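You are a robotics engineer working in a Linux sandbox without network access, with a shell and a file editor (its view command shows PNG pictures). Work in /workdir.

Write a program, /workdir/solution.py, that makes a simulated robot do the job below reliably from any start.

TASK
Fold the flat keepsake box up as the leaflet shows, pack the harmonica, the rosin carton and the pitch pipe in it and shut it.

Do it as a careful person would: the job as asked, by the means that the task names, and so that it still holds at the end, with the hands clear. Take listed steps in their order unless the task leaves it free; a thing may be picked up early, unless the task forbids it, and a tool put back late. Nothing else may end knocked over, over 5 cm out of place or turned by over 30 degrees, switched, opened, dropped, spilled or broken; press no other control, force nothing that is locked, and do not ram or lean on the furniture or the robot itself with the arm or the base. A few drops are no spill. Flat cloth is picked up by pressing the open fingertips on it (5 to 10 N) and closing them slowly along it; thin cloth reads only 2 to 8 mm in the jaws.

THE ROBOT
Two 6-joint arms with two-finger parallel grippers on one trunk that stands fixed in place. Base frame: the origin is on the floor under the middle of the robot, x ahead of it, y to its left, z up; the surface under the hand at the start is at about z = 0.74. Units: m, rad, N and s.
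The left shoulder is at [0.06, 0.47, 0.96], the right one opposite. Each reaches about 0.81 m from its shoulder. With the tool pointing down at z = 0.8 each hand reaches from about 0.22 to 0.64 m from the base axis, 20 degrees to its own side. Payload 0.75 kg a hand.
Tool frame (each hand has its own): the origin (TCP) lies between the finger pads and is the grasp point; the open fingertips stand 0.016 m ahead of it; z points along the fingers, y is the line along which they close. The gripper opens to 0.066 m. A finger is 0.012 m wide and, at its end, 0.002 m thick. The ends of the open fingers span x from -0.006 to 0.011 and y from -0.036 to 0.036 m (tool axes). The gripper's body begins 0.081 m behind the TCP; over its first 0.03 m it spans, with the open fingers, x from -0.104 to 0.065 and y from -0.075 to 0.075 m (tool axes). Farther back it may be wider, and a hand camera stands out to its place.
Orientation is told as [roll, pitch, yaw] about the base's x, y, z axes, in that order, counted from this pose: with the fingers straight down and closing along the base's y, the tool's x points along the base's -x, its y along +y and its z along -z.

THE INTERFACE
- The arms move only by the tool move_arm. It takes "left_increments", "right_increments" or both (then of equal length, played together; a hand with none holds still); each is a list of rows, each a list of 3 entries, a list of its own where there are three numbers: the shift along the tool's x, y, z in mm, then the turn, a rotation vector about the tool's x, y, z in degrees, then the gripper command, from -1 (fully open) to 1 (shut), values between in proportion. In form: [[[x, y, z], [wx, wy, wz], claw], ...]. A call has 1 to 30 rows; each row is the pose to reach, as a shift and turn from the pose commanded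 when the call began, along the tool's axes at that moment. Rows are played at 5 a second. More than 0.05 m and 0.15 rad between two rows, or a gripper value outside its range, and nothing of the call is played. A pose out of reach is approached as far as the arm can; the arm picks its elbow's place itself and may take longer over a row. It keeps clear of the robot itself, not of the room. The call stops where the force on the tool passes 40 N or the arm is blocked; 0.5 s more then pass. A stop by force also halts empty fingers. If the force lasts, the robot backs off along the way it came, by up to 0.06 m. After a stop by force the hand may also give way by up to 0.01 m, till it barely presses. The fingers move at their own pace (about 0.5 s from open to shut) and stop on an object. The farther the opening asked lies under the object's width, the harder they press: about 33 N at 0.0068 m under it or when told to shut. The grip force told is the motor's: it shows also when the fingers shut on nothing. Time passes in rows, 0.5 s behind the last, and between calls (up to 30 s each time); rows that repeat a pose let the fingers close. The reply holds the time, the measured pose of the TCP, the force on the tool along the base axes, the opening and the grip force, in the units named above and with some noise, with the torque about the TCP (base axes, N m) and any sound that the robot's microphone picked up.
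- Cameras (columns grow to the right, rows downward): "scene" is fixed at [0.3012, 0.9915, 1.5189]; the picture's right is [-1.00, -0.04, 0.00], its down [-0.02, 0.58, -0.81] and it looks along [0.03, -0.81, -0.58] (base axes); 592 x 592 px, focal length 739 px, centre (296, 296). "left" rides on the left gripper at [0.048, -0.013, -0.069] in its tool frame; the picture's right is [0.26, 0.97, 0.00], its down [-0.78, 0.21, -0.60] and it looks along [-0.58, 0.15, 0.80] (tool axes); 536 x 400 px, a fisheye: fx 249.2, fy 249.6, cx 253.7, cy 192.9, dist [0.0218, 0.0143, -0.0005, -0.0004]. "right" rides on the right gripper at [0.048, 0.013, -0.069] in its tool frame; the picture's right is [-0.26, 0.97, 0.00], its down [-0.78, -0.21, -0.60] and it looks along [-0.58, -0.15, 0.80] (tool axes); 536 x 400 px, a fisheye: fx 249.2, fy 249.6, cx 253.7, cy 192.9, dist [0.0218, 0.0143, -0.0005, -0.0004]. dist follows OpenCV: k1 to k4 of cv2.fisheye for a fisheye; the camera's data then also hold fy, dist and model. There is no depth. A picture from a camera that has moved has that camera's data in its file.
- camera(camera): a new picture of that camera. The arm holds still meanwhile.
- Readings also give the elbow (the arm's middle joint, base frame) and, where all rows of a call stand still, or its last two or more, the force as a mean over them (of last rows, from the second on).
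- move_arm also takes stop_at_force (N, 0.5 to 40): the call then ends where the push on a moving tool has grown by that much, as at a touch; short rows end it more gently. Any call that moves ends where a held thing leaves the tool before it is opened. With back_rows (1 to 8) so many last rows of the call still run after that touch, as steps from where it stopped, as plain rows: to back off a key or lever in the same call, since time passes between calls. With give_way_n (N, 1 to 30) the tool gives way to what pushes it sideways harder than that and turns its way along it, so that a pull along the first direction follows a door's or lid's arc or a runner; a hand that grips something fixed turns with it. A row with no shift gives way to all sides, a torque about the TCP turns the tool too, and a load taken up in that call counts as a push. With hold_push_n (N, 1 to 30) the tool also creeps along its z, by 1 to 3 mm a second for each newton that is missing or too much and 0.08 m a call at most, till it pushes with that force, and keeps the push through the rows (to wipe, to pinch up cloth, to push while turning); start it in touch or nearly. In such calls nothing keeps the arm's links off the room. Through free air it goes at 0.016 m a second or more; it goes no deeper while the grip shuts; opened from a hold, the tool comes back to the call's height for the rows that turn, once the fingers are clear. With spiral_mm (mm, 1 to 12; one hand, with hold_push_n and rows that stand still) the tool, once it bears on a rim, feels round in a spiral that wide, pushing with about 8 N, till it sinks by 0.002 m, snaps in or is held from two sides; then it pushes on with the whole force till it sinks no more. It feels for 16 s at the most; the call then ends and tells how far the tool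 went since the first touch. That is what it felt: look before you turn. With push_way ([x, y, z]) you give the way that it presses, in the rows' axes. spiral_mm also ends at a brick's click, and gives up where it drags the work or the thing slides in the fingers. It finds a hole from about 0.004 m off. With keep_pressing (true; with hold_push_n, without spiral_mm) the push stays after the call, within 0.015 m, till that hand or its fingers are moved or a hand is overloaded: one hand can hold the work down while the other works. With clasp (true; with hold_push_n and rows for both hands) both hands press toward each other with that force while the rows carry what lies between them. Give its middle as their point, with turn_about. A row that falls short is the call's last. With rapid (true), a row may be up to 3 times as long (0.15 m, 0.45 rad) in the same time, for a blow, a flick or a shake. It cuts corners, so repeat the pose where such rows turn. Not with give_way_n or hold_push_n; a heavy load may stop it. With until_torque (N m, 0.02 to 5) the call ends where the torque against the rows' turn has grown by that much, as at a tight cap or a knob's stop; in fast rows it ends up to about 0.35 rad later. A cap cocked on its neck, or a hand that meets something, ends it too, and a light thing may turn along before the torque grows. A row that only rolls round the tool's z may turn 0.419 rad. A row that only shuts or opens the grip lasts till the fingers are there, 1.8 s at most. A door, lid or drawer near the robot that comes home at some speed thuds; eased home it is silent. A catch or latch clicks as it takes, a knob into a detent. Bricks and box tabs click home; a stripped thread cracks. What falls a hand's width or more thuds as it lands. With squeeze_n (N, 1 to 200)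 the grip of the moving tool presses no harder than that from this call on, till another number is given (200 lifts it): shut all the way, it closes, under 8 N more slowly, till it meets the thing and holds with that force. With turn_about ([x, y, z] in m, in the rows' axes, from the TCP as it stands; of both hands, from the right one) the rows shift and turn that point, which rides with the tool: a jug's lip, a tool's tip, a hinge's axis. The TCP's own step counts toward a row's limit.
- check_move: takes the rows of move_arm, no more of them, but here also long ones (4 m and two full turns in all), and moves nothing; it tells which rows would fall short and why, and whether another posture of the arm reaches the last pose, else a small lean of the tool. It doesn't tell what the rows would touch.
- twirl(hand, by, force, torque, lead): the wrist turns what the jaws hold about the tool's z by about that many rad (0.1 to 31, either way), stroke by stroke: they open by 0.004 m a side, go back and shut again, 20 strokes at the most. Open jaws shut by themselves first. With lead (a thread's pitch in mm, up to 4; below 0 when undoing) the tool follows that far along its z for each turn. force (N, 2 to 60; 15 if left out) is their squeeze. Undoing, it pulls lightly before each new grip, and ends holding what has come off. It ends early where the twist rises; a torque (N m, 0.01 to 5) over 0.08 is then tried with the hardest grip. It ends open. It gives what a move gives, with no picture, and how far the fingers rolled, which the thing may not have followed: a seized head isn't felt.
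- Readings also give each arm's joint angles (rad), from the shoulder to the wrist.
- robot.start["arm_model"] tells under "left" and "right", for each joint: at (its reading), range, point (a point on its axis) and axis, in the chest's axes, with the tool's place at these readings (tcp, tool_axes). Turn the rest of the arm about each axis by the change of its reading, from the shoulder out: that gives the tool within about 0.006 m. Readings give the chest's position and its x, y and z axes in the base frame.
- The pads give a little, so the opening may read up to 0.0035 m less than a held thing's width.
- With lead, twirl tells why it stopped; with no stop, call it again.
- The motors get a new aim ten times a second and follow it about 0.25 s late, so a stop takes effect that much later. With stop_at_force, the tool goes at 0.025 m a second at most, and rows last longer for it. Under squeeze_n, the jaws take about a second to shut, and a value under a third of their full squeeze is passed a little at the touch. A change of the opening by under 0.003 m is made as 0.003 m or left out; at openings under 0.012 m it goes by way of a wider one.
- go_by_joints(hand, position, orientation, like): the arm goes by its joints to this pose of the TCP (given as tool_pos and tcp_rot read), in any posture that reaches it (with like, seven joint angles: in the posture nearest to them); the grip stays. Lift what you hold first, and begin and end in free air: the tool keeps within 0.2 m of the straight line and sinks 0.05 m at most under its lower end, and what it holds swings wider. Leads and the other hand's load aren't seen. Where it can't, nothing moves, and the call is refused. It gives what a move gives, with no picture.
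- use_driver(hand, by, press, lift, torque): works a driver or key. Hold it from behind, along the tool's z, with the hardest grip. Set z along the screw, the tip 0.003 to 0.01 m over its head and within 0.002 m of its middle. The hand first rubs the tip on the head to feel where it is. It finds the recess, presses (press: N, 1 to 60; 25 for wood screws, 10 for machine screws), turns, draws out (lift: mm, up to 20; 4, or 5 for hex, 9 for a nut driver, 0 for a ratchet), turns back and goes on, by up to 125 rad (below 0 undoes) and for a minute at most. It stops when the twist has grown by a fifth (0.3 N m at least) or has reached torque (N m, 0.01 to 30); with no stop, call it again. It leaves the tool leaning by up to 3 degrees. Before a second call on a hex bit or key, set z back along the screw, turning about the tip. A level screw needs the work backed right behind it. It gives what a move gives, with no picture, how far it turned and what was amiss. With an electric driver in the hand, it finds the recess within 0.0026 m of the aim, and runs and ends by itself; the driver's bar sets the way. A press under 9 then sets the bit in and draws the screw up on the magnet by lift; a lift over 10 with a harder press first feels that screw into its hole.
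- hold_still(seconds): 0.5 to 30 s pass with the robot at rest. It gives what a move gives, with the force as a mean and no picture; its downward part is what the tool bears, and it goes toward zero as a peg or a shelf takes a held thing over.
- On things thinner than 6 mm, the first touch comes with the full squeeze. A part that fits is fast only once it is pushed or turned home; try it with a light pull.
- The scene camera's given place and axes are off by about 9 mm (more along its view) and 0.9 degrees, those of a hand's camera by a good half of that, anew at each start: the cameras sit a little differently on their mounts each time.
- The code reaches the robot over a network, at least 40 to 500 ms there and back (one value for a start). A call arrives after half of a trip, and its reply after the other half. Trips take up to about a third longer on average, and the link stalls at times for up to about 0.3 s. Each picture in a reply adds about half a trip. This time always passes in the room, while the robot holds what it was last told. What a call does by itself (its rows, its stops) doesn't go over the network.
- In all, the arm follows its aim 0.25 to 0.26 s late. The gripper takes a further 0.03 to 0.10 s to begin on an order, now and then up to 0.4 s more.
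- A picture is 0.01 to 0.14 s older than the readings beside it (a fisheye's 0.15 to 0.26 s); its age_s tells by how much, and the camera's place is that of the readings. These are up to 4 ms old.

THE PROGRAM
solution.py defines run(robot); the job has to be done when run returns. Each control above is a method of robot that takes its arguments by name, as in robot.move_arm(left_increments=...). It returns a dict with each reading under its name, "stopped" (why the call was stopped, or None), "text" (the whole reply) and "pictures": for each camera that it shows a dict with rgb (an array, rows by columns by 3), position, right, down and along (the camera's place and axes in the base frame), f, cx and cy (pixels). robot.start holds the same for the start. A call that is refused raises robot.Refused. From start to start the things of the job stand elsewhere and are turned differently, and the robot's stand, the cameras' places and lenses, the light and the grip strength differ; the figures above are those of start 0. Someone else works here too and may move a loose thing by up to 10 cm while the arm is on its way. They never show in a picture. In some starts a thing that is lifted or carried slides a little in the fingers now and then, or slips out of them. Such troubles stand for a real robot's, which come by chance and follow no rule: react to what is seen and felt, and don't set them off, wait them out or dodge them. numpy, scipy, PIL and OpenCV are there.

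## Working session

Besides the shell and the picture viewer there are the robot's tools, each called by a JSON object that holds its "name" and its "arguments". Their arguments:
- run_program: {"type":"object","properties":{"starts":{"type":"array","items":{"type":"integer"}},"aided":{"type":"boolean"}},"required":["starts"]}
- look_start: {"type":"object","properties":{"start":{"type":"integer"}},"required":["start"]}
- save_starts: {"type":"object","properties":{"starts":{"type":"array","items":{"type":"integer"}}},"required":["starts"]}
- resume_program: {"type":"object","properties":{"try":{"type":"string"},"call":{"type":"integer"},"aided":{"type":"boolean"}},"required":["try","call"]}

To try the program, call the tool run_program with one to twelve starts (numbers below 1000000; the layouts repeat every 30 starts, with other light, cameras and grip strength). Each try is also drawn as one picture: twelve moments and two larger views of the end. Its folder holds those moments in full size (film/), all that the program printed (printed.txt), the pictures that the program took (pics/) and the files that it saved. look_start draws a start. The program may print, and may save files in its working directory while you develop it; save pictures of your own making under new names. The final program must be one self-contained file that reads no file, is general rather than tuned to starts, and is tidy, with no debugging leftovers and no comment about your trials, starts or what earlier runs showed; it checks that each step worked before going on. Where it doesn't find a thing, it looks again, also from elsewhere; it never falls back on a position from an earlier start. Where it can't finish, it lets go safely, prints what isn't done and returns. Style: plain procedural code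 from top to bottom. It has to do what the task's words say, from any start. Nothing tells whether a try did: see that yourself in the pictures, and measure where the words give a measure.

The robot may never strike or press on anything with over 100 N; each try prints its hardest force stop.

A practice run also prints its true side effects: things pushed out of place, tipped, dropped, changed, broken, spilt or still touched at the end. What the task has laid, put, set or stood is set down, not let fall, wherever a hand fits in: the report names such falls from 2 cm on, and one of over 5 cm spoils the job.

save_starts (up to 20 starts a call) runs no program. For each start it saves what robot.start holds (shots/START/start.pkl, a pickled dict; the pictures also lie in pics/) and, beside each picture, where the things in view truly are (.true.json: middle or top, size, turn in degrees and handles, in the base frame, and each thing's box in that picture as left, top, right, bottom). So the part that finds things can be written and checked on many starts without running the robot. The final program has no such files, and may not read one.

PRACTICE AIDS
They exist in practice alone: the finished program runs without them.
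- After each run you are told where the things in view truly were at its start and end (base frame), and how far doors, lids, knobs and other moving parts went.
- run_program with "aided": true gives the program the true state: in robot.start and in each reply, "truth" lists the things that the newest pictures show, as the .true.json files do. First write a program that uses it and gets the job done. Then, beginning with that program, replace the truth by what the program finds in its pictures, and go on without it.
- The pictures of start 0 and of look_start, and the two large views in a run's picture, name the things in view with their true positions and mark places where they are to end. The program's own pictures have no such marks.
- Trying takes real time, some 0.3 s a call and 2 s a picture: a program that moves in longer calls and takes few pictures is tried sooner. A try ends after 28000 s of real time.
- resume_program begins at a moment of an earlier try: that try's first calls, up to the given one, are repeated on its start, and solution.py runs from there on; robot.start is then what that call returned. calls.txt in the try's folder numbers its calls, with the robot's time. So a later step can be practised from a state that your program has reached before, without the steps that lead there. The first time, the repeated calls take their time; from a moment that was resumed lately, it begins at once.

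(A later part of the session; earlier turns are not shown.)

```bash
cd /workdir; cat src/6fold.py src/9run.py
```

```text
# ---------------------------------------------------------------- raising a panel that lies on the table

CREASES = {     # point on the hinge, outer finger, length, steepest lean, resting angle wanted, first bend
    'far side': ((0.0915, -0.02), -1, 0.0515, 50, 84, 160),
    'near side': ((-0.0915, -0.02), 1, 0.0515, 50, 84, 160),
    'inner wall': ((0, 0.1544), 1, 0.0492, 47, 14, 150),
    'flap': ((0, -0.33), -1, 0.042, 50, 80, 160),
    'near wing': ((-0.087, -0.235), 1, 0.0425, 50, 54, 110),
    'far wing': ((0.087, -0.235), -1, 0.0425, 44, 54, 110)}


def stroke(name, bend):
    """Press one fingertip down behind a hinge and fold the panel up to that angle with the other."""
    hand, arm, rest = 'right', ARM['right'], max(BOX['folds'][name], 0)
    place, side, length, steepest = CREASES[name][:4]
    hinge, out = at(*place, CARD), np.array(PANELS[name][2]) @ box_axes()
    spare = OPEN - length * cos(rest) - CARD * sin(rest)
    behind = min(0.046, length - 0.003, max(spare - 0.006, 0.63 * spare))
    inner, outer, foot = finger(-side, OPEN), finger(side, OPEN), hinge - out * behind

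    def leaning(lean):
        return rot(np.cross(out, UP), lean) @ down(side * out)

    def pivot(lean, opening, asked=None, push=ZERO, back=0):
        point = foot - out * back + UP * 0.002 * sin(max(lean, 0))
        return row(point, leaning(lean), opening if asked is None else asked, push, finger(-side, opening))

    def narrowest(lean):
        return behind * cos(lean) + CARD + length * cos(min(92 if lean >= steepest else 86, bend - lean))

    arm.update(press=22, overloaded=False)
    over(hand, foot + 0.06 * UP, leaning(0), OPEN, inner)
    if rest < 14:       # feel for the table, then keep the outer fingertip just over it
        beside = foot + out * OPEN - CARD * UP
        arrive(hand, beside + 0.012 * UP, leaning(-6), tip=outer)
        go(hand, beside, step=0.004, tip=outer)
        play({hand: [row(beside, leaning(-6), OPEN, -UP * newtons, outer) for newtons in (6, 12, 18, 24)]})
        table, lean = where(hand, outer)[2], -2.8
        foot[2] = table + CARD
        for _ in range(12):
            firm = bear(hand, [pivot(lean, OPEN)] * 2)
            gap = (where(hand, outer)[2] - table) * 1000
            if firm and abs(gap - 0.05) < 0.25:
                break
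            lean += np.clip((0.05 - gap) / 1.15, -1, 1)
    else:
        lean = 0
        go(hand, foot + 0.008 * UP, step=0.008, tip=inner, free=True)
        go(hand, foot, step=0.004, tip=inner)
        press(hand, 16)
        for _ in range(5):
            if bear(hand, [pivot(lean, OPEN)] * 2):
                break
    foot[2] = where(hand, inner)[2]
    upright, closed, slipped = lean, 0.006, False
    squeeze = 13 if rest < 3 else 11 if rest < 33 else 15       # more would pull the card from under the finger
    trace = []
    for _ in range(40):     # close on the panel's edge, then lean over with it
        opening = width(hand)
        tight = opening < narrowest(lean) + 0.002 or (closed < 0.0007 and opening < 0.0655)
        slipped = rest < 20 and lean > upright and closed > 0.005 and NOW['reply']['right_finger_force'] < 2.5
        trace.append('%.0f:w%.0f f%.0f a%.0f' % (lean, opening * 1000, NOW['reply']['right_finger_force'], TR.get(name, {}).get('now', 0)))
        if slipped or arm['overloaded'] or (tight and lean >= steepest):
            break
        leans = np.linspace(lean, min(steepest, lean + 6), 4)[1:] if tight or lean > upright else [lean] * 2
        lean = leans[-1]
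        asked = max(opening - 0.008, narrowest(lean))
        bear(hand, [pivot(each, max(asked, opening - closed), asked) for each in leans], squeeze_n=squeeze)
        closed = max(opening - width(hand), 0)
    opening, back, reached = width(hand), 0, 0
    last = (behind * sin(180 - bend) + CARD) / sin(180 - bend + lean)
    for _ in range(8 if behind > 0.03 else 0):      # draw the panel over, since it springs back
        if arm['overloaded'] or reached > bend - 1:
            break
        openings = np.linspace(opening, max(last, opening - 0.005), 3)
        bear(hand, [pivot(lean, each, push=-5 * out, back=back) for each in openings], squeeze_n=30)
        opening, tip = openings[-1], where(hand, finger(side, width(hand)))
        across, up = (tip - hinge) @ out, tip[2] - foot[2]
        reached = np.degrees(np.arctan2(up, across) + np.arcsin(min(CARD / np.hypot(across, up), 1)))
        if opening <= last:
            back, last = back + 0.001, last - 0.003
    opening = width(hand)
    note('stroke', name, 'rest %.0f behind %.0f lean %.0f w %.0f reached %.0f/%.0f' % (rest, behind * 1000, lean, opening * 1000, reached, bend), 'SLIP' * bool(slipped), 'OVER' * arm['overloaded'], 'true', TR.get(name, {}).get('now'), 'foot %.1f' % ((where(hand, finger(-side, opening)) - hinge) @ out * 1000), frontst() if name == 'inner wall' else '', '|', ', '.join(trace) if rest < 30 else '')
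    foot, arm['press'] = where(hand, finger(-side, opening)) - UP * 0.002 * sin(lean), 20
    bear(hand, [pivot(lean + (min(lean, 12) - lean) * share, min(OPEN, opening + 0.004 + (OPEN - opening) * share))
                for share in np.linspace(0, 1, 12)[1:]])
    lift(hand, 0.06)
    return reached


def crease(name):
    """Stroke a panel until it rests at the angle wanted."""
    wanted, bend = CREASES[name][4:]
    ears = {ear: 6 for ear in PANELS if PANELS[ear][0] == name and ear.endswith('ear')}
    slack = 0.012
    for _ in range(16):
        if BOX['folds'][name] >= wanted:
            return
        bring_box(name, slack)
        reached = stroke(name, bend)
        BOX['folds'][name] = max(min(BOX['folds'][name] + 15, wanted), 0.54 * reached)
        for ear in ears:        # bent this far, a side presses its ears outward on the floor
            BOX['folds'][ear] = min(BOX['folds'][ear], 2 * (146 - reached))
        rest = look_at_fold('right', name, 25, ears)
        if reached > bend - 8:
            bend = min(bend + max(wanted + 3 - rest, 0) / 0.7, 172)
        slack = 0.02
    raise RuntimeError(f'the {name} does not stay folded')


# ---------------------------------------------------------------- the ears

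EARS = {f'{SIDES[su]} {ENDS[sv]} ear': (su, sv) for su, sv in ((1, -1), (-1, -1), (-1, 1), (1, 1))}


def ear_frame(su, sv, height):
    """An ear's hinge at that height, the way out of the box across it and the way out along it."""
    U, V = box_axes()
    tilt = 0.04 * cos(BOX['folds'][SIDES[su] + ' side'])
    return at(su * (0.0915 + tilt), sv * 0.0932, height), su * U, sv * V, tilt


def dip(hand, point, R, opening, height):
    """Come down from that height over a point, the fingers round a panel; False if they landed on it."""
    over(hand, point + (height + 0.012) * UP, R, opening)
    arrive(hand, point + height * UP)
    return go(hand, point, step=0.008) and where(hand)[2] < point[2] + 0.006


def holds_card(hand, layers=1):
    """Whether the fingers are where they should be, with that much card between them."""
    return abs(width(hand) - 0.0052 * layers + 0.0028) < 0.0013 * layers and norm(true_pose(hand)[0] - ARM[hand]['aim'][0]) < 0.014


def fold_ear(su, sv, bend):
    """Take an ear from above and turn it in about its upright hinge, farther than it has to stay."""
    hand, name = 'right', f'{SIDES[su]} {ENDS[sv]} ear'
    hinge, U, V, tilt = ear_frame(su, sv, 0.031)

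    def pose(angle, sign):
        along = V * cos(angle) - U * sin(angle)
        return hinge + 0.038 * along - U * tilt * min(1, angle / 60), down(sign * np.cross(UP, along)), None

    sweeps = [np.r_[np.linspace(max(BOX['folds'][name], first), bend, 24), np.linspace(bend, 88, 9)] for first in (-12, -5, 3)]
    way = first_reachable(hand, [[pose(angle, sign) for angle in sweep] for sweep in sweeps for sign in (1, -1)], f'the {name}')
    if dip(hand, *way[0][:2], 0.06, 0.028) and stay(hand, 0, 5, squeeze_n=30) and holds_card(hand):
        play({hand: path(hand, way[:24])})
        note('   bent', TR.get(name, {}).get('now'), (where(hand) - way[23][0]) * 1000)
        if play({hand: path(hand, way[24:])}) and holds_card(hand):
            BOX['folds'][name] = 0.52 * bend
    note('ear', name, 'w %.1f' % (width(hand) * 1000), BOX['folds'][name], (true_pose(hand)[0] - ARM[hand]['aim'][0]) * 1000)
    lift(hand, 0.045, 0.02)


def crimp_ear(su):
    """Pinch a back ear flat against its side, so that it rests square."""
    hand, name = 'right', f'{SIDES[su]} back ear'
    hinge, U, V, _ = ear_frame(su, -1, 0.028)

    def pose(angle, sign):
        slant = min(42, (180 - angle) / 2)
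        closing = U * cos(slant) - V * sin(slant)
        tip = hinge + 0.036 * (V * cos(angle) - U * sin(angle)) + 0.002 * (V * sin(angle) + U * cos(angle))
        opening = np.clip(((hinge - tip) @ U + 0.002 + 0.016 * sin(slant)) / cos(slant), 0.003, OPEN)
        return tip + closing * opening / 2, down(sign * closing), opening

    angles = np.linspace(BOX['folds'][name] - 18, 180, 18)
    way = first_reachable(hand, [[pose(angle, sign) for angle in angles] for sign in (1, -1)], f'the {name}')
    if dip(hand, *way[0], 0.031):
        play({hand: path(hand, way)}, squeeze_n=30)
        if stay(hand, 0, 3) and holds_card(hand, 2):
            BOX['folds'][name] = 96
        note('crimp', name, 'w %.1f' % (width(hand) * 1000), TR.get(name, {}).get('now'), (true_pose(hand)[0] - ARM[hand]['aim'][0]) * 1000)
        play({hand: path(hand, way[::-2])})
    lift(hand, 0.045)


def look_at_ears():
    for su in SIDES:
        doubts = {name: 30 for name in EARS if EARS[name][0] == su and BOX['folds'][name] < 66}
        look('right', [(-0.08 * su, 0)], (0.11 * su, 0), doubts)


def fold_ears():
    for _ in range(5):
        loose = [name for name in EARS if BOX['folds'][name] < (66 if 'front' in name else 87)]
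        if not loose:
            return
        bring_box('ears')
        withdraw('right')
        pin('left', at(0, 0.19, CARD), rot(-EX - 0.176 * EY, 40) @ FINGERS_DOWN, 16)
        for name in loose:
            if BOX['folds'][name] < 66:
                fold_ear(*EARS[name], 152)
            if 'back' in name and BOX['folds'][name] >= 66:
                crimp_ear(EARS[name][0])
        withdraw('right', 'left')
        look_at_ears()
    raise RuntimeError('the ears do not stay folded in')


# ---------------------------------------------------------------- the double front wall

def heading(angle):
    return np.array([cos(angle), sin(angle)])


def rolled(wall, fold, aside=0):
    """The left hand's row with the front wall at one angle and the inner wall folded down by another."""
    V, slope = box_axes()[1], wall + fold
    edge = 0.051 * heading(wall) + 0.0067 * heading(wall + 0.3 * fold) + 0.0492 * heading(slope)
    short = np.interp(slope, [130, 170], [0.012, 0.016])
    v, z = edge - short * heading(max(slope, 75)) + CARD * heading(max(slope, 75) - 90)
    lean = np.clip((262 - slope) * 0.55, -2, 40)
    R = rot(np.cross(UP, V), lean) @ rot(V, -min(24, (40 - lean) * 0.7)) @ down(V)
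    to_wall = np.clip((CARD - v * sin(wall) + z * cos(wall)) / sin(wall + lean), 0.008, OPEN)
    opening = to_wall if wall >= 88 else np.clip((slope - 70) * 0.0007, 0, to_wall)
    push = 3 * (UP * cos(slope) - V * sin(slope)) - UP * np.clip((fold - 100) * 0.4, 0, 12)
    return row(at(-0.03, 0.0967 + v + aside, CARD / 2 + max(z, 0.002)), R, opening, push, finger(-1, opening))


def roll_wall():
    """Raise the front wall by its inner wall, roll that down inside, and end gripping both."""
    hand, folds = 'left', BOX['folds']
    wall, fold = max(folds['front wall'], 0), folds['wall top'] + folds['inner wall']
    p, R, opening = rolled(wall, fold, 0.015)[:3]
    over(hand, p + R @ TIP + 0.04 * UP + 0.01 * box_axes()[1], R, opening)
    arrive(hand, p + R @ TIP, step=0.01)
    bias = ARM[hand]['bias']
    way = [(wall + 14 * share, fold + 27 * share) for share in np.linspace(0, 1, 5)]
    way += [(angle, fold + 27) for angle in np.linspace(min(wall + 20, 90), 90, 14)]
    way += [(90, angle) for angle in np.arange(fold + 33, 180, 6)] + [(90, 180)]
    for first in range(0, len(way), 4):
        play({hand: [rolled(*angles) for angles in way[first:first + 4]]}, way[first][1] < 100, squeeze_n=20)
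        note('   roll', np.round(way[first:first + 4][-1]), frontst(), (true_pose(hand)[0] - ARM[hand]['aim'][0]) * 1000, 'w %.1f' % (width(hand) * 1000))
    ARM[hand]['bias'], last = bias, rolled(90, 180)
    for _ in range(4):      # the tabs stand over their slots only when the walls are pinched together
        stay(hand, 0, 4, squeeze_n=200)
        relax(hand)
        note('   pinch w %.1f' % (width(hand) * 1000), frontst(), inbox(hand), force(hand))
        if width(hand) < 0.0095:
            return width(hand) > 0.005
        opening = width(hand) + 0.006
        stay(hand, opening, 2)
        play({hand: path(hand, [(at(-0.03, 0.1 - opening / 2, 0.021), last[1], None)], 0.005, push=last[3])})
    return False


def seat_tabs():
    """Press on the top of the double wall while the left hand, which holds it shut, strokes the inner wall down."""
    U, V = box_axes()
    arm, grip = ARM['right'], where('left')
    BOX['pose'][:2] += V[:2] * ((grip - at(0, 0.0933, 0)) @ V)
    NOW['clicked'] = False
    travel('right', at(0.085, 0, 0.096), rot(U, 12) @ rot(V, 32) @ down(U), 0)
    for aside in (0, -0.004, 0.004, -0.002, 0.002, 0.008, -0.008)[:TRIES]:
        point = at(0.068, 0.0915 + aside, 0.057)
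        arrive('right', point + 0.012 * UP)
        go('right', point, step=0.003)
        press('right', 16)
        arm['press'], rows = 24, [arm['aim'] + (0, ZERO, TIP)] * 2
        for _ in range(6):
            on_top = where('right')[2] > point[2] - 0.008
            if not on_top or bear('right', rows, 33):
                break
        note('   seat', arm['press'], force('right'), inbox('right'), frontst())
        if on_top:
            play({'left': path('left', [(np.r_[grip[:2], TABLE + 0.011], None, None)], 0.002, push=-14 * UP)}, squeeze_n=14)
            note('   slid', force('right'), inbox('right'), force('left'), inbox('left'), 'w %.1f' % (width('left') * 1000), frontst())
            if NOW['clicked']:
                break
            play({'left': path('left', [(np.r_[grip[:2], TABLE + 0.022], None, None)], 0.004, push=10 * UP)})
            relax('left')
            note('   up', force('right'), inbox('right'), force('left'), inbox('left'), 'w %.1f' % (width('left') * 1000), frontst())
        lift('right', point[2] + 0.012 - where('right')[2])
    relax('left')
    stay('left', 0.05, 3)
    if NOW['clicked']:
        bear('right', rows, 33)
        bear('right', rows, 33)
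    note('   open', force('right'), inbox('right'), frontst())
    lift('right', 0.012)
    go('right', where('right') + 0.02 * U - 0.06 * V + 0.02 * UP)


def look_at_front():
    """See whether the front wall stands locked, has sprung back, or never rose."""
    names = ('front wall', 'wall top', 'inner wall', 'far front ear', 'near front ear')
    states = ((90, 90, 90, 90, 90), (52, 31, 70, 83, 83), (30, 3, 40, 80, 80), (0, 1, 22, 80, 80))
    look('right', [(0.18, 0.08), (-0.12, 0.08)], (0, 0.06), {'front wall': 8, 'inner wall': 8}, 0.24,
         [dict(zip(names, state)) for state in states])
    if BOX['folds']['front wall'] > 76:
        BOX['folds'].update(dict.fromkeys(names + ('far side', 'near side'), 90))


def close_front():
    for _ in range(ROUNDS):
        if BOX['folds']['front wall'] > 76:
            return
        if BOX['folds']['front wall'] < 10:
            crease('inner wall')
        bring_box('front wall')
        U = box_axes()[0]
        pin('right', at(0, -0.03, CARD), rot(U, 30) @ down(-U), 20)
        held = roll_wall()
        lift('right', 0.008)
        go('right', at(0, -0.08, 0.12))
        if held and not SKIP.pop():
            seat_tabs()
        lift('left', 0.045, 0.05)
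        go('left', at(0, 0.2, 0.13))
        withdraw('left')
        look_at_front()
    if BOX['folds']['front wall'] <= 76:
        raise RuntimeError('the tabs of the inner wall do not stay in their slots')


# ---------------------------------------------------------------- the job

STEPS = (       # what has to be done, how, and how to see where things stand if that went wrong
    ('finding the flat box', calibrate, lambda: None),
    ('making room for the box', make_room, lambda: look_over('right')),
    ('raising the far side', lambda: crease('far side'), lambda: look_at_fold('right', 'far side', 35)),
    ('raising the near side', lambda: crease('near side'), lambda: look_at_fold('right', 'near side', 35)),
    ('folding the ears in', fold_ears, look_at_ears),
    ('locking the front wall', close_front, look_at_front),
    ('creasing the flap', lambda: crease('flap'), lambda: look_at_fold('right', 'flap', 35)),
    ('creasing the near wing', lambda: crease('near wing'), lambda: look_at_fold('right', 'near wing', 35)),
    ('creasing the far wing', lambda: crease('far wing'), lambda: look_at_fold('right', 'far wing', 35)),
    ('raising the back wall and lid', stand_lid, lambda: look_at_lid('right', LID_LOW)),
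    ('packing the three things', pack, lambda: look_at_lid('left', LID_LOW)),
    ('shutting the lid', shut, lambda: look_at_lid('left', LID_LOW[1:] + LID_HIGH)))


def let_go():
    """Put down what is carried, open both hands and take them out of the way."""
    for hand in HANDS:
        try:
            relax(hand)
            if ARM[hand]['carrying']:
                ARM[hand]['carrying'] = False
                go(hand, np.r_[where(hand)[:2], TABLE + 0.008], step=0.008)
            stay(hand, min(width(hand) + 0.012, OPEN), 3)
            lift(hand, 0.06)
            park(hand, 0.24)
        except (RuntimeError, NOW['robot'].Refused) as error:
            print(f'The {hand} hand could not be parked: {error}.')


def attempt(what, step, look_again):
    """Do one step; if it goes wrong, let go, look again and go on from what is seen."""
    for turn in range(3):
        try:
            if turn:
                look_again()
            step()
            return True
        except (RuntimeError, NOW['robot'].Refused) as error:
            print(f'Trouble in {what}: {error}.')
            say(traceback.format_exc())
            let_go()
    return False


def run(robot):
    set_up(robot)
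    for number, step in enumerate(STEPS):
        if not attempt(*step):
            print('Not done:', ', '.join(what for what, _, _ in STEPS[number:]) + '.')
            return
    for hand in HANDS:
        park(hand)
    print('The box is folded, packed and shut.')
```

```bash
cd /workdir; cat src/7pack.py src/8shut.py; cat dev/show.sh dev/scan.py dev/off.py dev/ed.py dev/x5.py
```

```text
# ---------------------------------------------------------------- picking and placing

def grasps(name, middle, along, goal, closing):
    """Pairs of tool axes to take a thing and to set it down with, the best first."""
    length, breadth = THINGS[name][:2]
    toward = unit((ARM['left']['shoulder'] - middle) * [1, 1, 0])
    others = [SEEN[other][0] + SEEN[other][1] * share * (THINGS[other][0] - THINGS[other][1])
              for other in SEEN if other != name for share in (-0.5, 0, 0.5)]
    options = []
    for turn in range(0, 360, 180 if length > breadth else 30):
        across = rot(UP, turn) @ np.cross(UP, along)
        room = min([norm(middle + side * across * 0.04 - other) for side in SIDES for other in others] + [0.05])
        for lean in (16, 24, 8, 30):
            for sign in (-1, 1):
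                cost = abs(lean - 17) - 20 * np.cross(UP, across) @ toward - 1500 * room + sign
                options.append((cost, rot(across, -lean) @ down(sign * across), rot(closing, -lean) @ down(sign * closing)))
    for _, start, end in sorted(options, key=lambda option: option[0]):
        if all(reachable('left', [(point + z * UP, R) for z in (0, 0.04)]) for point, R in ((middle, start), (goal, end))):
            return start, end
    return None


def draw_nearer(name):
    """Slide a thing that lies too far off toward the shoulder, with the fingertips on its top."""
    hand, (middle, along) = 'left', SEEN[name]
    toward = unit((ARM[hand]['shoulder'] - middle) * [1, 1, 0])
    sideways, top = np.cross(UP, toward), middle + THICK * UP - 0.003 * toward
    way = first_reachable(hand, [[(top + toward * distance + z * UP, rot(sideways, lean) @ down(sign * sideways))
                                  for distance, z in ((0, 0.015), (0, 0), (0.13, 0))]
                                 for lean in range(24, 49, 6) for sign in (-1, 1)], f'the {name}')
    over(hand, *way[0], 0)
    stay(hand, free=True)
    go(hand, top, step=0.004)
    press(hand, 9)
    play({hand: path(hand, [way[-1] + (0,)], 0.008, push=3 * toward - 9 * UP)})
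    note('drawn', force(hand), (where(hand) - way[-1][0]) * 1000)
    lift(hand, 0.05)
    SEEN[name] = [middle + 0.11 * toward, along]


def holds(name):
    return abs(width('left') - THINGS[name][1] + 0.001) < 0.005


def carry(name, goal, closing):
    """Take a thing and set it down at the goal, the fingers closing that way; False if that failed."""
    hand, arm = 'left', ARM['left']
    _, breadth, grip, _ = THINGS[name]
    find_thing(name)
    axes = grasps(name, *SEEN[name], goal, closing)
    if not axes:
        draw_nearer(name)
        return False
    middle = SEEN[name][0]
    over(hand, middle + 0.06 * UP, axes[0], OPEN)
    score, closer, _ = match_thing([take_view(hand)], name, middle[:2] - 0.09, middle[:2] + 0.09, 0.001)
    note('closer', name, score, (closer - middle) * 1000)
    if score < 0.35 or norm(closer - middle) > 0.02:
        return False
    if score > 0.6:
        middle = closer
    arrive(hand, middle + 0.028 * UP, opening=min(breadth + 0.02, OPEN))
    go(hand, middle + 0.005 * UP, step=0.008)
    stay(hand, 0, 6, squeeze_n=grip)
    note('grip', name, 'w %.1f' % (width(hand) * 1000))
    arm['carrying'] = holds(name)
    if arm['carrying']:
        travel(hand, goal + 0.075 * UP, axes[1], clear=0.08)
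        arm['carrying'] = holds(name) and stay(hand, free=True) and go(hand, goal + 0.017 * UP, step=0.012, free=True)
    done = arm['carrying'] and holds(name)
    arm['carrying'] = False
    if done:
        go(hand, goal + 0.005 * UP, step=0.004)
        SEEN[name] = [np.r_[goal[:2], TABLE], np.cross(UP, closing)]
    note('carried', name, done, 'w %.1f' % (width(hand) * 1000))
    stay(hand, min(breadth + 0.01, OPEN), 3)
    lift(hand, 0.08)
    return done


def in_the_way(name):
    middle, along = SEEN[name]
    length, breadth = THINGS[name][:2]
    ends = [middle + along * side * (length - breadth) / 2 for side in SIDES]
    return any(end[0] - breadth / 2 < 0.5 and end[1] - breadth / 2 < 0.095 for end in ends)


def make_room():
    """Put aside the things that lie where the box has to go."""
    survey_things(THINGS)
    for name in THINGS:
        for _ in range(5):
            if not in_the_way(name):
                break
            places = [np.array([x, y, TABLE]) for x in np.arange(0.3, 0.5, 0.02) for y in np.arange(0.19, 0.31, 0.02)]
            goal = max(places, key=lambda place: min([norm(place - SEEN[other][0]) for other in THINGS if other != name] + [0.13]))
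            carry(name, goal, EX)
        else:
            raise RuntimeError(f'the {name} could not be put aside')
    park('left')
    look_over('right')


def is_packed(name):
    u, v = box_axes() @ (SEEN[name][0] - at(0, 0, 0))
    return max(abs(u), abs(v)) < 0.08


def pack():
    for name, (_, _, _, place) in THINGS.items():
        for _ in range(7):
            if is_packed(name):
                break
            carry(name, at(*place, CARD), box_axes()[0])
            find_thing(name)
            look_at_lid('left', LID_LOW[1:])
        else:
            raise RuntimeError(f'the {name} could not be packed')


# ---------------------------------------------------------------- the lid

LID_LOW = ((0, 0, 58), (20, 2, 58), (42, 15, 58))        # likely angles of back wall, lid and wings
LID_HIGH = ((50, 30, 60), (91, 61, 88), (90, 89, 88))


def on_lid(u, swing, along, off):
    """A point along the lid from its hinge and off its outer face, the lid swung up that far from flat."""
    v, z = 0.051 * heading(180 - min(swing, 90)) + along * heading(180 - swing) + off * heading(270 - swing)
    return at(u, v - 0.0965, z + CARD / 2)


def lid_swing():
    return BOX['folds']['back wall'] + BOX['folds']['lid']


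def look_at_lid(hand, states):
    """Measure how the lid stands, from guesses at the angles of back wall, lid and wings."""
    guesses = [{'back wall': wall, 'lid': lid, 'far wing': wings, 'near wing': wings} for wall, lid, wings in states]
    doubts = {'back wall': 10, 'lid': 10, 'flap': 5, 'far wing': 4, 'near wing': 4}
    look(hand, [(-0.12, -0.05), (0.12, 0.02)], (0, -0.07), doubts, 0.36, guesses)


def start_lid():
    """Lift the lid by a wing, so that it rests high enough for a hand to get under it."""
    hand = 'right'
    for turn in range(4):
        if lid_swing() > 15:
            return
        bring_box('lid')
        withdraw('right')
        U = box_axes()[0]
        pin('left', at(-0.03, -0.02, CARD), rot(U, -25) @ down(U), 22)
        u = 0.087 + 0.028 * cos(BOX['folds']['far wing'])
        way = [(on_lid(u, swing, 0.065, -0.02), rot(U, -0.4 * swing) @ down(-U), None)
               for swing in np.r_[np.linspace(max(lid_swing(), 0), 94 + 4 * turn, 19), np.linspace(94, 55, 7)]]
        over(hand, way[0][0] + 0.05 * UP, way[0][1], 0.035)
        arrive(hand, way[0][0], step=0.012)
        stay(hand, 0, 4, squeeze_n=20)
        note('wing w %.1f' % (width(hand) * 1000))
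        play({hand: path(hand, way)})
        stay(hand, 0.03, 3)
        go(hand, way[-1][0] + rot(U, -45) @ UP * 0.05)
        BOX['folds'].update({'back wall': 18, 'lid': 2})
        withdraw('right', 'left')
        look_at_lid(hand, LID_LOW)
    raise RuntimeError('the lid does not stay off the table')


def pushing(swing, along=0.14, off=0.004, u=0, twist=0, opening=0):
    """A pose of the right hand with one fingertip on the lid's outer face."""
    U, V = box_axes()
    R = rot(UP * sin(swing) - V * cos(swing), -twist) @ rot(U, np.clip(160 - swing, 15, min(70, 36 + swing))) @ down(U)
    return on_lid(u, swing, along, off) - R[:, 1] * opening / 2, R, opening


def push_lid_up():
    """With the left hand on the front wall, push back wall and lid up until the lid leans over the box."""
    hand, swing, U = 'right', lid_swing(), box_axes()[0]
    withdraw('right')
    pin('left', at(0, 0.093, 0.056), rot(U, -45) @ down(U), 14)
    travel(hand, *pushing(swing, 0.22, 0.04), clear=box_top() + 0.05)
    arrive(hand, *pushing(swing, off=0.03))
    for swings in np.array_split(np.linspace(swing, 121, 33), 3):
        play({hand: path(hand, [pushing(each) for each in swings])}, True)
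        note('   push', swings[-1], lidst())


def stand_lid():
    start_lid()
    bring_box('shut', 0.007)
    push_lid_up()
    play({'right': path('right', [pushing(swing) for swing in range(120, 24, -4)] + [pushing(28, 0.22, 0.02)])})
    BOX['folds'].update({'back wall': 37, 'lid': 8})
    park('right', box_top() + 0.05)
    lift('left', 0.04)
    look_at_lid('left', LID_LOW)


def together(left, right, squeeze=ZERO):
    """Move both hands through their poses in step, pushing toward each other with that force."""
    rows = dict(left=path('left', left, push=-squeeze), right=path('right', right, push=squeeze))
    count = max(map(len, rows.values()))
    play({hand: [own[((k + 1) * len(own) - 1) // count] for k in range(count)] for hand, own in rows.items()}, True)
    note('   both', lidst(), *[(true_pose(k)[0] - ARM[k]['aim'][0]) * 1000 for k in HANDS])


def enter_wings():
    """Press both wings in and bring the lid down between the hands till they are inside the box."""
    U, V = box_axes()
    slant = U * cos(54) + V * sin(54)

    def far(swing, u):
        return on_lid(u, swing, 0.135, -0.024), rot(np.cross(UP, slant), 54) @ down(np.cross(slant, UP)), 0

    def near(swing, u, off=0.004):
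        return pushing(swing, off=off, u=0.061 - u, twist=22, opening=OPEN)

    push_lid_up()
    play({'right': path('right', [pushing(121, u=-0.056, opening=OPEN), near(121, 0.117)])}, True)
    lift('left', 0.02)
    point, R, _ = far(121, 0.12)
    go('left', point + 0.07 * V + 0.005 * U, R)
    go('left', point, free=True)
    together([far(121, 0.105)], [near(121, 0.105)])
    biases = {hand: ARM[hand]['bias'] for hand in HANDS}
    for u in (0.09, 0.08):
        together([far(121, u)], [near(121, u)], 5 * U)
    for swing in range(128, 153, 8):
        together([far(swing - 4, 0.08), far(swing, 0.08)], [near(swing - 4, 0.08), near(swing, 0.08)], 5 * U)
    for hand in HANDS:
        note('   bias', hand, (ARM[hand]['bias'] - biases[hand]) * 1000)
        ARM[hand]['bias'] = biases[hand]
    together([far(152, 0.105)], [near(152, 0.105)])
    together([far(152, 0.125)], [near(152, 0.105, 0.04)])
    go('left', where('left') + 0.08 * V + 0.03 * UP)
    BOX['folds'].update({'back wall': 91, 'lid': 61, 'far wing': 88, 'near wing': 88})
    park('right', 0.24)


def tuck_flap():
    """Lower the lid, push the flap in behind the front wall, and press the lid home."""
    U, swing = box_axes()[0], min(lid_swing(), 160)
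    R = rot(U, -56) @ down(U)
    over('left', at(0, 0.17, 0.09), rot(U, -30) @ down(U), 0)
    arrive('left', at(0, 0.135, 0.08), R)
    over('right', *pushing(swing, off=0.03))
    stay('right', free=True)
    together([(at(0, 0.118, 0.073), R, 0)], [pushing(each) for each in np.linspace(swing + 2, 163.5, 4)])
    go('left', at(0, 0.079, 0.073), step=0.008)
    note('   tucked', lidst())
    play({'right': path('right', [pushing(each) for each in (165, 167, 169, 171)])})
    go('left', at(0, 0.13, 0.08))
    note('   away', lidst())
    play({'right': path('right', [pushing(each) for each in (173, 175, 177, 179, 180)])})
    press('right', 10)
    note('   home', lidst(), where('right'), force('right'))
    BOX['folds'].update({'lid': 85})
    withdraw('right', 'left')


def shut():
    for _ in range(5):
        if lid_swing() < 140:
            bring_box('shut', 0.012)
            enter_wings()
            look_at_lid('left', LID_HIGH)
        else:
            tuck_flap()
            look('right', [(-0.16, 0), (0.16, 0)], (0, 0), {'lid': 8, 'flap': 8}, 0.22,
                 [{'back wall': wall, 'lid': lid, 'far wing': wings, 'near wing': wings} for wall, lid, wings in LID_HIGH])
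            if lid_swing() > 175:
                return
    raise RuntimeError('the lid does not stay shut')
#!/bin/bash
# show.sh RUN FROM [n]
awk "/CHECKPOINT $2/{f=1} f" /workdir/runs/$1/notes.txt | grep -vE "^  [^ ]|^    |^Trace|    bent" | sed -E 's/^\[([0-9]+) [^]]*\]/\1/; s/look ([0-9.]+) \[[^]]*\]/L \1/; s/ +/ /g; s/array//g; s/np.float64//g; s/\[ ?0\.([0-9]{3}) +(-?)0\.([0-9]{2,3}) +/[\1 \2\3 /; s/(\.[0-9])[0-9]+/\1/g; s/\[ /[/g; s/ \]/]/g' | cut -c1-170 | head -${3:-60}
import sys,glob,pickle,re,numpy as np
np.set_printoptions(suppress=True,precision=3,linewidth=200)
def load(d):
    out=[]
    with open(d+'/log.pkl','rb') as f:
        while True:
            try: e=pickle.load(f); e.pop('picture'); out.append(e)
            except EOFError: return out
for d in sorted(glob.glob('runs/%s_*'%sys.argv[1])):
    L=load(d); print('==',d); last=None; jumps=[]
    for e in L:
        b=e['truth'].get('flat keepsake box')
        if not b or 'pose' not in e['box']: continue
        t=np.r_[b['centre'][:2],b['yaw']%360-180]; off=(t-e['box']['pose'])*[1000,1000,1]
        if (np.hypot(*off[:2])>22 or abs(off[2])>7) and (last is None or e['n']-last>5): jumps.append('%d %s %s'%(e['n'],e['tag'],np.round(off).astype(int)))
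        if (np.hypot(*off[:2])>22 or abs(off[2])>7): last=e['n']
    print('  jumps:','; '.join(jumps[:14]))
    for name in ('far','near','ears','front','fwing','stand'):
        try: a,b,c,t,n=pickle.load(open(d+'/ck_%s.pkl'%name,'rb'))
        except FileNotFoundError: continue
        keys={'far':['far side'],'near':['far side','near side'],'ears':['far side','near side','far front ear','near front ear','far back ear','near back ear'],'front':['front wall','wall top','inner wall'],'fwing':['flap','far wing','near wing'],'stand':['back wall','lid','wall top','far wing','near wing']}[name]
        print('  ',name,[round(t.get(k,{}).get('now',-99)) for k in keys],end='')
    print()
import sys,pickle,json,glob,time,os
import numpy as np, cv2
from PIL import Image
np.set_printoptions(suppress=True,precision=2,linewidth=200)
src=''.join(open(f).read() for f in sorted(glob.glob('/workdir/src/[1-9]*.py')))
exec(compile(src,'main','exec'),globals())
class Rob:
    def __init__(s,st): s.start=st
def shot(i):
    st=pickle.load(open(f'/workdir/shots/{i}/start.pkl','rb')); tr={t['name'].replace('flat keepsake box ',''):t for c in ('scene','left','right') for t in json.load(open(f'/workdir/shots/{i}/pics/000_{c}.true.json'))['things']}
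    set_up(Rob(st)); return st,tr
def wrap(a): return (a+180)%360-180
def draw(fit,label=''):
    v=fit['view']; im=np.clip(v['rgb'],0,255).astype(np.uint8).copy(); im[ARM[v['hand']]['free']==0]//=2; e=fit['edges']
    P=project(v,placed(fit['pose'],fit['folds'],e['flat'],e['panel']))
    for p,g in zip(P,e['found']): cv2.circle(im,(int(round(p[0])),int(round(p[1]))),1,(0,255,255) if g else (255,0,0),-1)
    im=im[::-1,::-1].copy(); cv2.putText(im,label,(5,15),0,0.55,(0,255,0),2); return im
def sheet(ims,cols,scale=0.7,out='/workdir/v/a.png'):
    ims=[cv2.resize(i,None,fx=scale,fy=scale,interpolation=cv2.INTER_AREA) for i in ims]; ims+=[ims[0]*0]*(-len(ims)%cols)
    Image.fromarray(np.vstack([np.hstack(ims[i:i+cols]) for i in range(0,len(ims),cols)])).save(out)
def load(run):
    out=[]
    with open(f'/workdir/runs/{run}/log.pkl','rb') as f:
        while True:
            try: out.append(pickle.load(f))
            except EOFError: return out
def viewof(e,cal=None,margin=4):
    h=e['hand']; ARM[h]=dict(e['arm']); NOW['reply']=e['reply']; BOX.clear(); BOX.update(e['box'])
    if cal: ARM[h].update({k:cal[h][k] for k in ('offsets','base','mount','yellows')})
    v=make_view(h,dict(e['picture'],rgb=cv2.imdecode(e['picture']['rgb'],1))); mask_fingers(v,margin); return v
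def ckof(run,name): return pickle.load(open(f'/workdir/runs/{run}/ck_{name}.pkl','rb'))
import re
def sub(f,a,b):
    f='/workdir/src/'+f; s=open(f).read(); assert s.count(a)==1,(f,a,s.count(a)); open(f,'w').write(s.replace(a,b))
def func(f,name,new):
    f='/workdir/src/'+f; s=open(f).read(); i=s.index('def %s('%name); j=re.search(r'\n\n\n|\n*\Z',s[i:]).start()+i
    open(f,'w').write(s[:i]+new.strip('\n')+s[j:])
LIMIT = dict(all=420)
def run(robot):
    resume_any(robot, ('066_start29', '066_start24', '066_start7'), 'ears')
    stages(5)
```

```bash
cd /workdir; dev/show.sh 075_start57 pack 90; cat runs/075_start57/printed.txt | tail -20
```

```text
1115 CHECKPOINT pack
1129 push 69.3 back wall=35 lid=12 flap=85 far wing=65 near wing=56 [369 -037 16.]
1130 push 95.1 back wall=35 lid=16 flap=85 far wing=65 near wing=56 [369 -037 16.]
1131 push 121.0 back wall=35 lid=29 flap=85 far wing=65 near wing=56 [369 -037 16.]
1136 both back wall=91 lid=29 flap=85 far wing=65 near wing=57 [364 -035 11.] [2.5 0.9 -6.3] [-1.8 0.5 -1.8]
1137 both back wall=91 lid=25 flap=85 far wing=117 near wing=71 [379 -025 7.] [-3.3 -2.4 0.7] [5.4 0.9 2.8]
1138 both back wall=91 lid=27 flap=85 far wing=120 near wing=72 [381 -025 7.] [4.7 3.3 -2.0] [-1.7 2.4 0.4]
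1139 both back wall=91 lid=32 flap=84 far wing=118 near wing=74 [386 -027 5.] [-2.2 0.6 -3.7] [5.3 -2.5 1.2]
1140 both back wall=91 lid=40 flap=83 far wing=98 near wing=73 [388 -029 4.] [-1.7 2.7 -4.0] [7.4 -4.4 4.1]
1141 both back wall=91 lid=41 flap=84 far wing=68 near wing=73 [391 -021 4.] [7.3 2.0 6.1] [15.0 -6.4 16.1]
1142 both back wall=91 lid=41 flap=104 far wing=67 near wing=73 [0.3 -0.0 7.] [3.6 1.8 4.3] [16.5 -2.7 30.6]
1142 bias left [9.7 2.1 10.7 -8.5 -10.4 -18.1]
1142 bias right [0.3 -2.3 14.2 38.9 14.7 -52.3]
1143 both back wall=91 lid=41 flap=90 far wing=55 near wing=73 [0.3 -0.0 7.] [2.0 -3.0 8.9] [35.1 -4.1 20.0]
1144 both back wall=91 lid=32 flap=85 far wing=54 near wing=56 [355 009 -4.] [1.1 0.9 3.9] [-25.1 4.0 -13.9]
1152 guesses [(41837, (0.5), [36, 19, 57, 58]), (31103, (0.1), [67, 49, 88, 88]), (31086, (0.1), [66, 49, 88, 88])]
1152 L 0.5 [-2.5 3.3 0.1] backW=36~2.2/36 lid=19~2.9/16 flap=87~3.3/85 farWg=57~1.5/54 nearWg=58~3.3/56
 ODD 1153 ['right hand out of reach, approached as far as the arm can: row 19 (row 19: the arm would meet the other arm; short by 0.0 m and 0.0 rad)'] [[-5.6, 13.1, -3.4]
 ODD 1154 ['right hand out of reach, approached as far as the arm can: row 1 (row 1: the arm would meet the other arm; short by 0.0 m and 0.1 rad)'] [[-5.7, 11.6, -3.2], 
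 ODD 1155 ['right hand out of reach, approached as far as the arm can: row 1 (row 1: the arm would meet the other arm; short by 0.0 m and 0.1 rad)'] [[-5.2, 11.5, -3.9], 
 ODD 1156 ['right hand out of reach, approached as far as the arm can: row 1 (row 1: the arm would meet the other arm; short by 0.0 m and 0.1 rad)'] [[-5.7, 11.8, -3.9], 
 ODD 1157 ['right hand out of reach, approached as far as the arm can: row 1 (row 1: the arm would meet the other arm; short by 0.0 m and 0.1 rad)'] [[-5.7, 11.6, -3.0], 
 ODD 1158 ['right hand out of reach, approached as far as the arm can: row 1 (row 1: the arm would meet the other arm; short by 0.0 m and 0.1 rad)'] [[-5.1, 11.1, -2.2], 
 ODD 1159 ['right hand out of reach, approached as far as the arm can: row 1 (row 1: the arm would meet the other arm; short by 0.0 m and 0.1 rad)'] [[-4.3, 11.5, -3.0], 
 ODD 1160 ['right hand out of reach, approached as far as the arm can: row 1 (row 1: the arm would meet the other arm; short by 0.0 m and 0.1 rad)'] [[-4.6, 11.6, -3.1], 
 ODD 1161 ['right hand out of reach, approached as far as the arm can: row 1 (row 1: the arm would meet the other arm; short by 0.0 m and 0.1 rad)'] [[-5.1, 10.5, -2.5], 
 ODD 1162 ['right hand out of reach, approached as far as the arm can: row 1 (row 1: the arm would meet the other arm; short by 0.0 m and 0.1 rad)'] [[-4.7, 10.7, -2.2], 
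 ODD 1163 ['right hand out of reach, approached as far as the arm can: row 1 (row 1: the arm would meet the other arm; short by 0.0 m and 0.1 rad)'] [[-4.4, 11.6, -3.4], 
 ODD 1164 ['right hand out of reach, approached as far as the arm can: row 1 (row 1: the arm would meet the other arm; short by 0.0 m and 0.1 rad)'] [[-4.1, 11.6, -2.4], 
 ODD 1165 ['right hand out of reach, approached as far as the arm can: row 1 (row 1: the arm would meet the other arm; short by 0.0 m and 0.1 rad)'] [[-4.3, 10.9, -2.1], 
 ODD 1166 ['right hand out of reach, approached as far as the arm can: row 1 (row 1: the arm would meet the other arm; short by 0.0 m and 0.1 rad)'] [[-4.8, 10.0, -2.8], 
 ODD 1167 ['right hand out of reach, approached as far as the arm can: row 1 (row 1: the arm would meet the other arm; short by 0.0 m and 0.1 rad)'] [[-4.6, 10.3, -3.4], 
 ODD 1168 ['right hand out of reach, approached as far as the arm can: row 1 (row 1: the arm would meet the other arm; short by 0.0 m and 0.1 rad)'] [[-3.6, 11.1, -3.9], 
 ODD 1169 ['right hand out of reach, approached as far as the arm can: row 1 (row 1: the arm would meet the other arm; short by 0.0 m and 0.1 rad)'] [[-4.9, 11.2, -4.5], 
 ODD 1170 ['right hand out of reach, approached as far as the arm can: row 1 (row 1: the arm would meet the other arm; short by 0.0 m and 0.1 rad)'] [[-4.9, 11.9, -2.8], 
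 ODD 1171 ['right hand out of reach, approached as far as the arm can: row 1 (row 1: the arm would meet the other arm; short by 0.0 m and 0.1 rad)'] [[-4.7, 10.1, -3.1], 
 ODD 1172 ['right hand out of reach, approached as far as the arm can: row 1 (row 1: the arm would meet the other arm; short by 0.0 m and 0.1 rad)'] [[-4.2, 10.4, -2.8], 
 ODD 1173 ['right hand out of reach, approached as far as the arm can: row 1 (row 1: the arm would meet the other arm; short by 0.0 m and 0.1 rad)'] [[-3.3, 10.9, -3.4], 
 ODD 1174 ['right hand out of reach, approached as far as the arm can: row 1 (row 1: the arm would meet the other arm; short by 0.0 m and 0.1 rad)'] [[-4.8, 9.8, -3.2], [
 ODD 1175 ['right hand out of reach, approached as far as the arm can: row 1 (row 1: the arm would meet the other arm; short by 0.0 m and 0.1 rad)'] [[-4.0, 10.6, -2.3], 
 ODD 1176 ['right hand out of reach, approached as far as the arm can: row 1 (row 1: the arm would meet the other arm; short by 0.0 m and 0.1 rad)'] [[-4.1, 10.7, -3.4], 
 ODD 1177 ['right hand out of reach, approached as far as the arm can: row 1 (row 1: the arm would meet the other arm; short by 0.0 m and 0.1 rad)'] [[-4.4, 9.9, -3.2], [
 ODD 1178 ['right hand out of reach, approached as far as the arm can: row 1 (row 1: the arm would meet the other arm; short by 0.0 m and 0.1 rad)'] [[-4.0, 9.1, -2.7], [
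 ODD 1179 ['right hand out of reach, approached as far as the arm can: row 1 (row 1: the arm would meet the other arm; short by 0.0 m and 0.1 rad)'] [[-4.0, 9.4, -2.8], [
 ODD 1180 ['right hand out of reach, approached as far as the arm can: row 1 (row 1: the arm would meet the other arm; short by 0.0 m and 0.1 rad)'] [[-4.4, 10.3, -2.6], 
 ODD 1181 ['right hand out of reach, approached as far as the arm can: row 1 (row 1: the arm would meet the other arm; short by 0.0 m and 0.1 rad)'] [[-4.1, 10.6, -2.6], 
 ODD 1182 ['right hand out of reach, approached as far as the arm can: row 1 (row 1: the arm would meet the other arm; short by 0.0 m and 0.1 rad)'] [[-4.8, 9.7, -3.0], [
 ODD 1183 ['right hand out of reach, approached as far as the arm can: row 1 (row 1: the arm would meet the other arm; short by 0.0 m and 0.1 rad)'] [[-4.2, 9.8, -3.3], [
 ODD 1184 ['right hand out of reach, approached as far as the arm can: row 1 (row 1: the arm would meet the other arm; short by 0.0 m and 0.1 rad)'] [[-4.4, 9.9, -2.8], [
 ODD 1185 ['right hand out of reach, approached as far as the arm can: row 1 (row 1: the arm would meet the other arm; short by 0.0 m and 0.1 rad)'] [[-4.5, 10.8, -2.7], 
 ODD 1186 ['right hand out of reach, approached as far as the arm can: row 1 (row 1: the arm would meet the other arm; short by 0.0 m and 0.1 rad)'] [[-2.7, 9.8, -1.9], [
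 ODD 1187 ['right hand out of reach, approached as far as the arm can: row 1 (row 1: the arm would meet the other arm; short by 0.0 m and 0.1 rad)'] [[-3.3, 10.3, -2.4], 
 ODD 1188 ['right hand out of reach, approached as far as the arm can: row 1 (row 1: the arm would meet the other arm; short by 0.0 m and 0.1 rad)'] [[-4.2, 9.3, -2.6], [
 ODD 1189 ['right hand out of reach, approached as far as the arm can: row 1 (row 1: the arm would meet the other arm; short by 0.0 m and 0.1 rad)'] [[-2.8, 9.0, -2.0], [
 ODD 1190 ['right hand out of reach, approached as far as the arm can: row 1 (row 1: the arm would meet the other arm; short by 0.0 m and 0.1 rad)'] [[-4.2, 10.7, -2.6], 
 ODD 1191 ['right hand out of reach, approached as far as the arm can: row 1 (row 1: the arm would meet the other arm; short by 0.0 m and 0.1 rad)'] [[-3.5, 10.4, -2.0], 
 ODD 1192 ['right hand out of reach, approached as far as the arm can: row 1 (row 1: the arm would meet the other arm; short by 0.0 m and 0.1 rad)'] [[-3.0, 9.7, -2.6], [
 ODD 1193 ['right hand out of reach, approached as far as the arm can: row 1 (row 1: the arm would meet the other arm; short by 0.0 m and 0.1 rad)'] [[-3.9, 9.6, -3.0], [
 ODD 1194 ['right hand out of reach, approached as far as the arm can: row 1 (row 1: the arm would meet the other arm; short by 0.0 m and 0.1 rad)'] [[-3.2, 9.2, -2.5], [
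 ODD 1195 ['right hand out of reach, approached as far as the arm can: row 1 (row 1: the arm would meet the other arm; short by 0.0 m and 0.1 rad)'] [[-2.9, 8.7, -2.4], [
 ODD 1196 ['right hand out of reach, approached as far as the arm can: row 1 (row 1: the arm would meet the other arm; short by 0.0 m and 0.1 rad)'] [[-2.7, 10.3, -2.4], 
 ODD 1197 ['right hand out of reach, approached as far as the arm can: row 1 (row 1: the arm would meet the other arm; short by 0.0 m and 0.1 rad)'] [[-3.4, 9.2, -2.7], [
 ODD 1198 ['right hand out of reach, approached as far as the arm can: row 1 (row 1: the arm would meet the other arm; short by 0.0 m and 0.1 rad)'] [[-2.6, 9.2, -2.9], [
 ODD 1199 ['right hand out of reach, approached as far as the arm can: row 1 (row 1: the arm would meet the other arm; short by 0.0 m and 0.1 rad)'] [[-4.1, 8.7, -2.3], [
 ODD 1200 ['right hand out of reach, approached as far as the arm can: row 1 (row 1: the arm would meet the other arm; short by 0.0 m and 0.1 rad)'] [[-2.7, 9.2, -2.5], [
 ODD 1201 ['right hand out of reach, approached as far as the arm can: row 1 (row 1: the arm would meet the other arm; short by 0.0 m and 0.1 rad)'] [[-3.1, 9.3, -2.2], [
 ODD 1202 ['right hand out of reach, approached as far as the arm can: row 1 (row 1: the arm would meet the other arm; short by 0.0 m and 0.1 rad)'] [[-2.9, 9.3, -2.7], [
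 ODD 1203 ['right hand out of reach, approached as far as the arm can: row 1 (row 1: the arm would meet the other arm; short by 0.0 m and 0.1 rad)'] [[-3.0, 9.0, -2.3], [
 ODD 1204 ['right hand out of reach, approached as far as the arm can: row 1 (row 1: the arm would meet the other arm; short by 0.0 m and 0.1 rad)'] [[-2.7, 9.5, -3.5], [
 ODD 1205 ['right hand out of reach, approached as far as the arm can: row 1 (row 1: the arm would meet the other arm; short by 0.0 m and 0.1 rad)'] [[-2.7, 8.1, -2.6], [
 ODD 1206 ['right hand out of reach, approached as far as the arm can: row 1 (row 1: the arm would meet the other arm; short by 0.0 m and 0.1 rad)'] [[-3.5, 9.3, -1.9], [
 ODD 1207 ['right hand out of reach, approached as far as the arm can: row 1 (row 1: the arm would meet the other arm; short by 0.0 m and 0.1 rad)'] [[-2.4, 9.1, -2.2], [
 ODD 1208 ['right hand out of reach, approached as far as the arm can: row 1 (row 1: the arm would meet the other arm; short by 0.0 m and 0.1 rad)'] [[-2.6, 9.9, -2.9], [
 ODD 1209 ['right hand out of reach, approached as far as the arm can: row 1 (row 1: the arm would meet the other arm; short by 0.0 m and 0.1 rad)'] [[-2.4, 8.8, -3.1], [
 ODD 1210 ['right hand out of reach, approached as far as the arm can: row 1 (row 1: the arm would meet the other arm; short by 0.0 m and 0.1 rad)'] [[-2.9, 8.9, -3.6], [
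 ODD 1211 ['right hand out of reach, approached as far as the arm can: row 1 (row 1: the arm would meet the other arm; short by 0.0 m and 0.1 rad)'] [[-1.9, 7.9, -2.9], [
 ODD 1212 ['right hand out of reach, approached as far as the arm can: row 1 (row 1: the arm would meet the other arm; short by 0.0 m and 0.1 rad)'] [[-1.9, 8.7, -2.4], [
 ODD 1213 ['right hand out of reach, approached as far as the arm can: row 1 (row 1: the arm would meet the other arm; short by 0.0 m and 0.1 rad)'] [[-3.0, 8.9, -2.2], [
 ODD 1214 ['right hand out of reach, approached as far as the arm can: row 1 (row 1: the arm would meet the other arm; short by 0.0 m and 0.1 rad)'] [[-2.7, 9.3, -2.6], [
 ODD 1215 ['right hand out of reach, approached as far as the arm can: row 1 (row 1: the arm would meet the other arm; short by 0.0 m and 0.1 rad)'] [[-2.7, 9.1, -2.1], [
 ODD 1216 ['right hand out of reach, approached as far as the arm can: row 1 (row 1: the arm would meet the other arm; short by 0.0 m and 0.1 rad)'] [[-3.6, 8.1, -2.5], [
 ODD 1217 ['right hand out of reach, approached as far as the arm can: row 1 (row 1: the arm would meet the other arm; short by 0.0 m and 0.1 rad)'] [[-2.1, 8.4, -2.4], [
 ODD 1218 ['right hand out of reach, approached as far as the arm can: row 1 (row 1: the arm would meet the other arm; short by 0.0 m and 0.1 rad)'] [[-2.6, 9.5, -2.4], [
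 ODD 1219 ['right hand out of reach, approached as far as the arm can: row 1 (row 1: the arm would meet the other arm; short by 0.0 m and 0.1 rad)'] [[-2.8, 7.8, -2.6], [
 ODD 1220 ['right hand out of reach, approached as far as the arm can: row 1 (row 1: the arm would meet the other arm; short by 0.0 m and 0.1 rad)'] [[-3.5, 8.2, -2.2], [
 ODD 1221 ['right hand out of reach, approached as far as the arm can: row 1 (row 1: the arm would meet the other arm; short by 0.0 m and 0.1 rad)'] [[-2.0, 9.1, -2.1], [
 ODD 1222 ['right hand out of reach, approached as far as the arm can: row 1 (row 1: the arm would meet the other arm; short by 0.0 m and 0.1 rad)'] [[-3.0, 7.7, -2.3], [
 ODD 1223 ['right hand out of reach, approached as far as the arm can: row 1 (row 1: the arm would meet the other arm; short by 0.0 m and 0.1 rad)'] [[-2.0, 8.4, -2.8], [
 ODD 1224 ['right hand out of reach, approached as far as the arm can: row 1 (row 1: the arm would meet the other arm; short by 0.0 m and 0.1 rad)'] [[-3.0, 8.3, -2.8], [
 ODD 1225 ['right hand out of reach, approached as far as the arm can: row 1 (row 1: the arm would meet the other arm; short by 0.0 m and 0.1 rad)'] [[-2.0, 6.9, -2.0], [
FAILED shut TooLong()
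```

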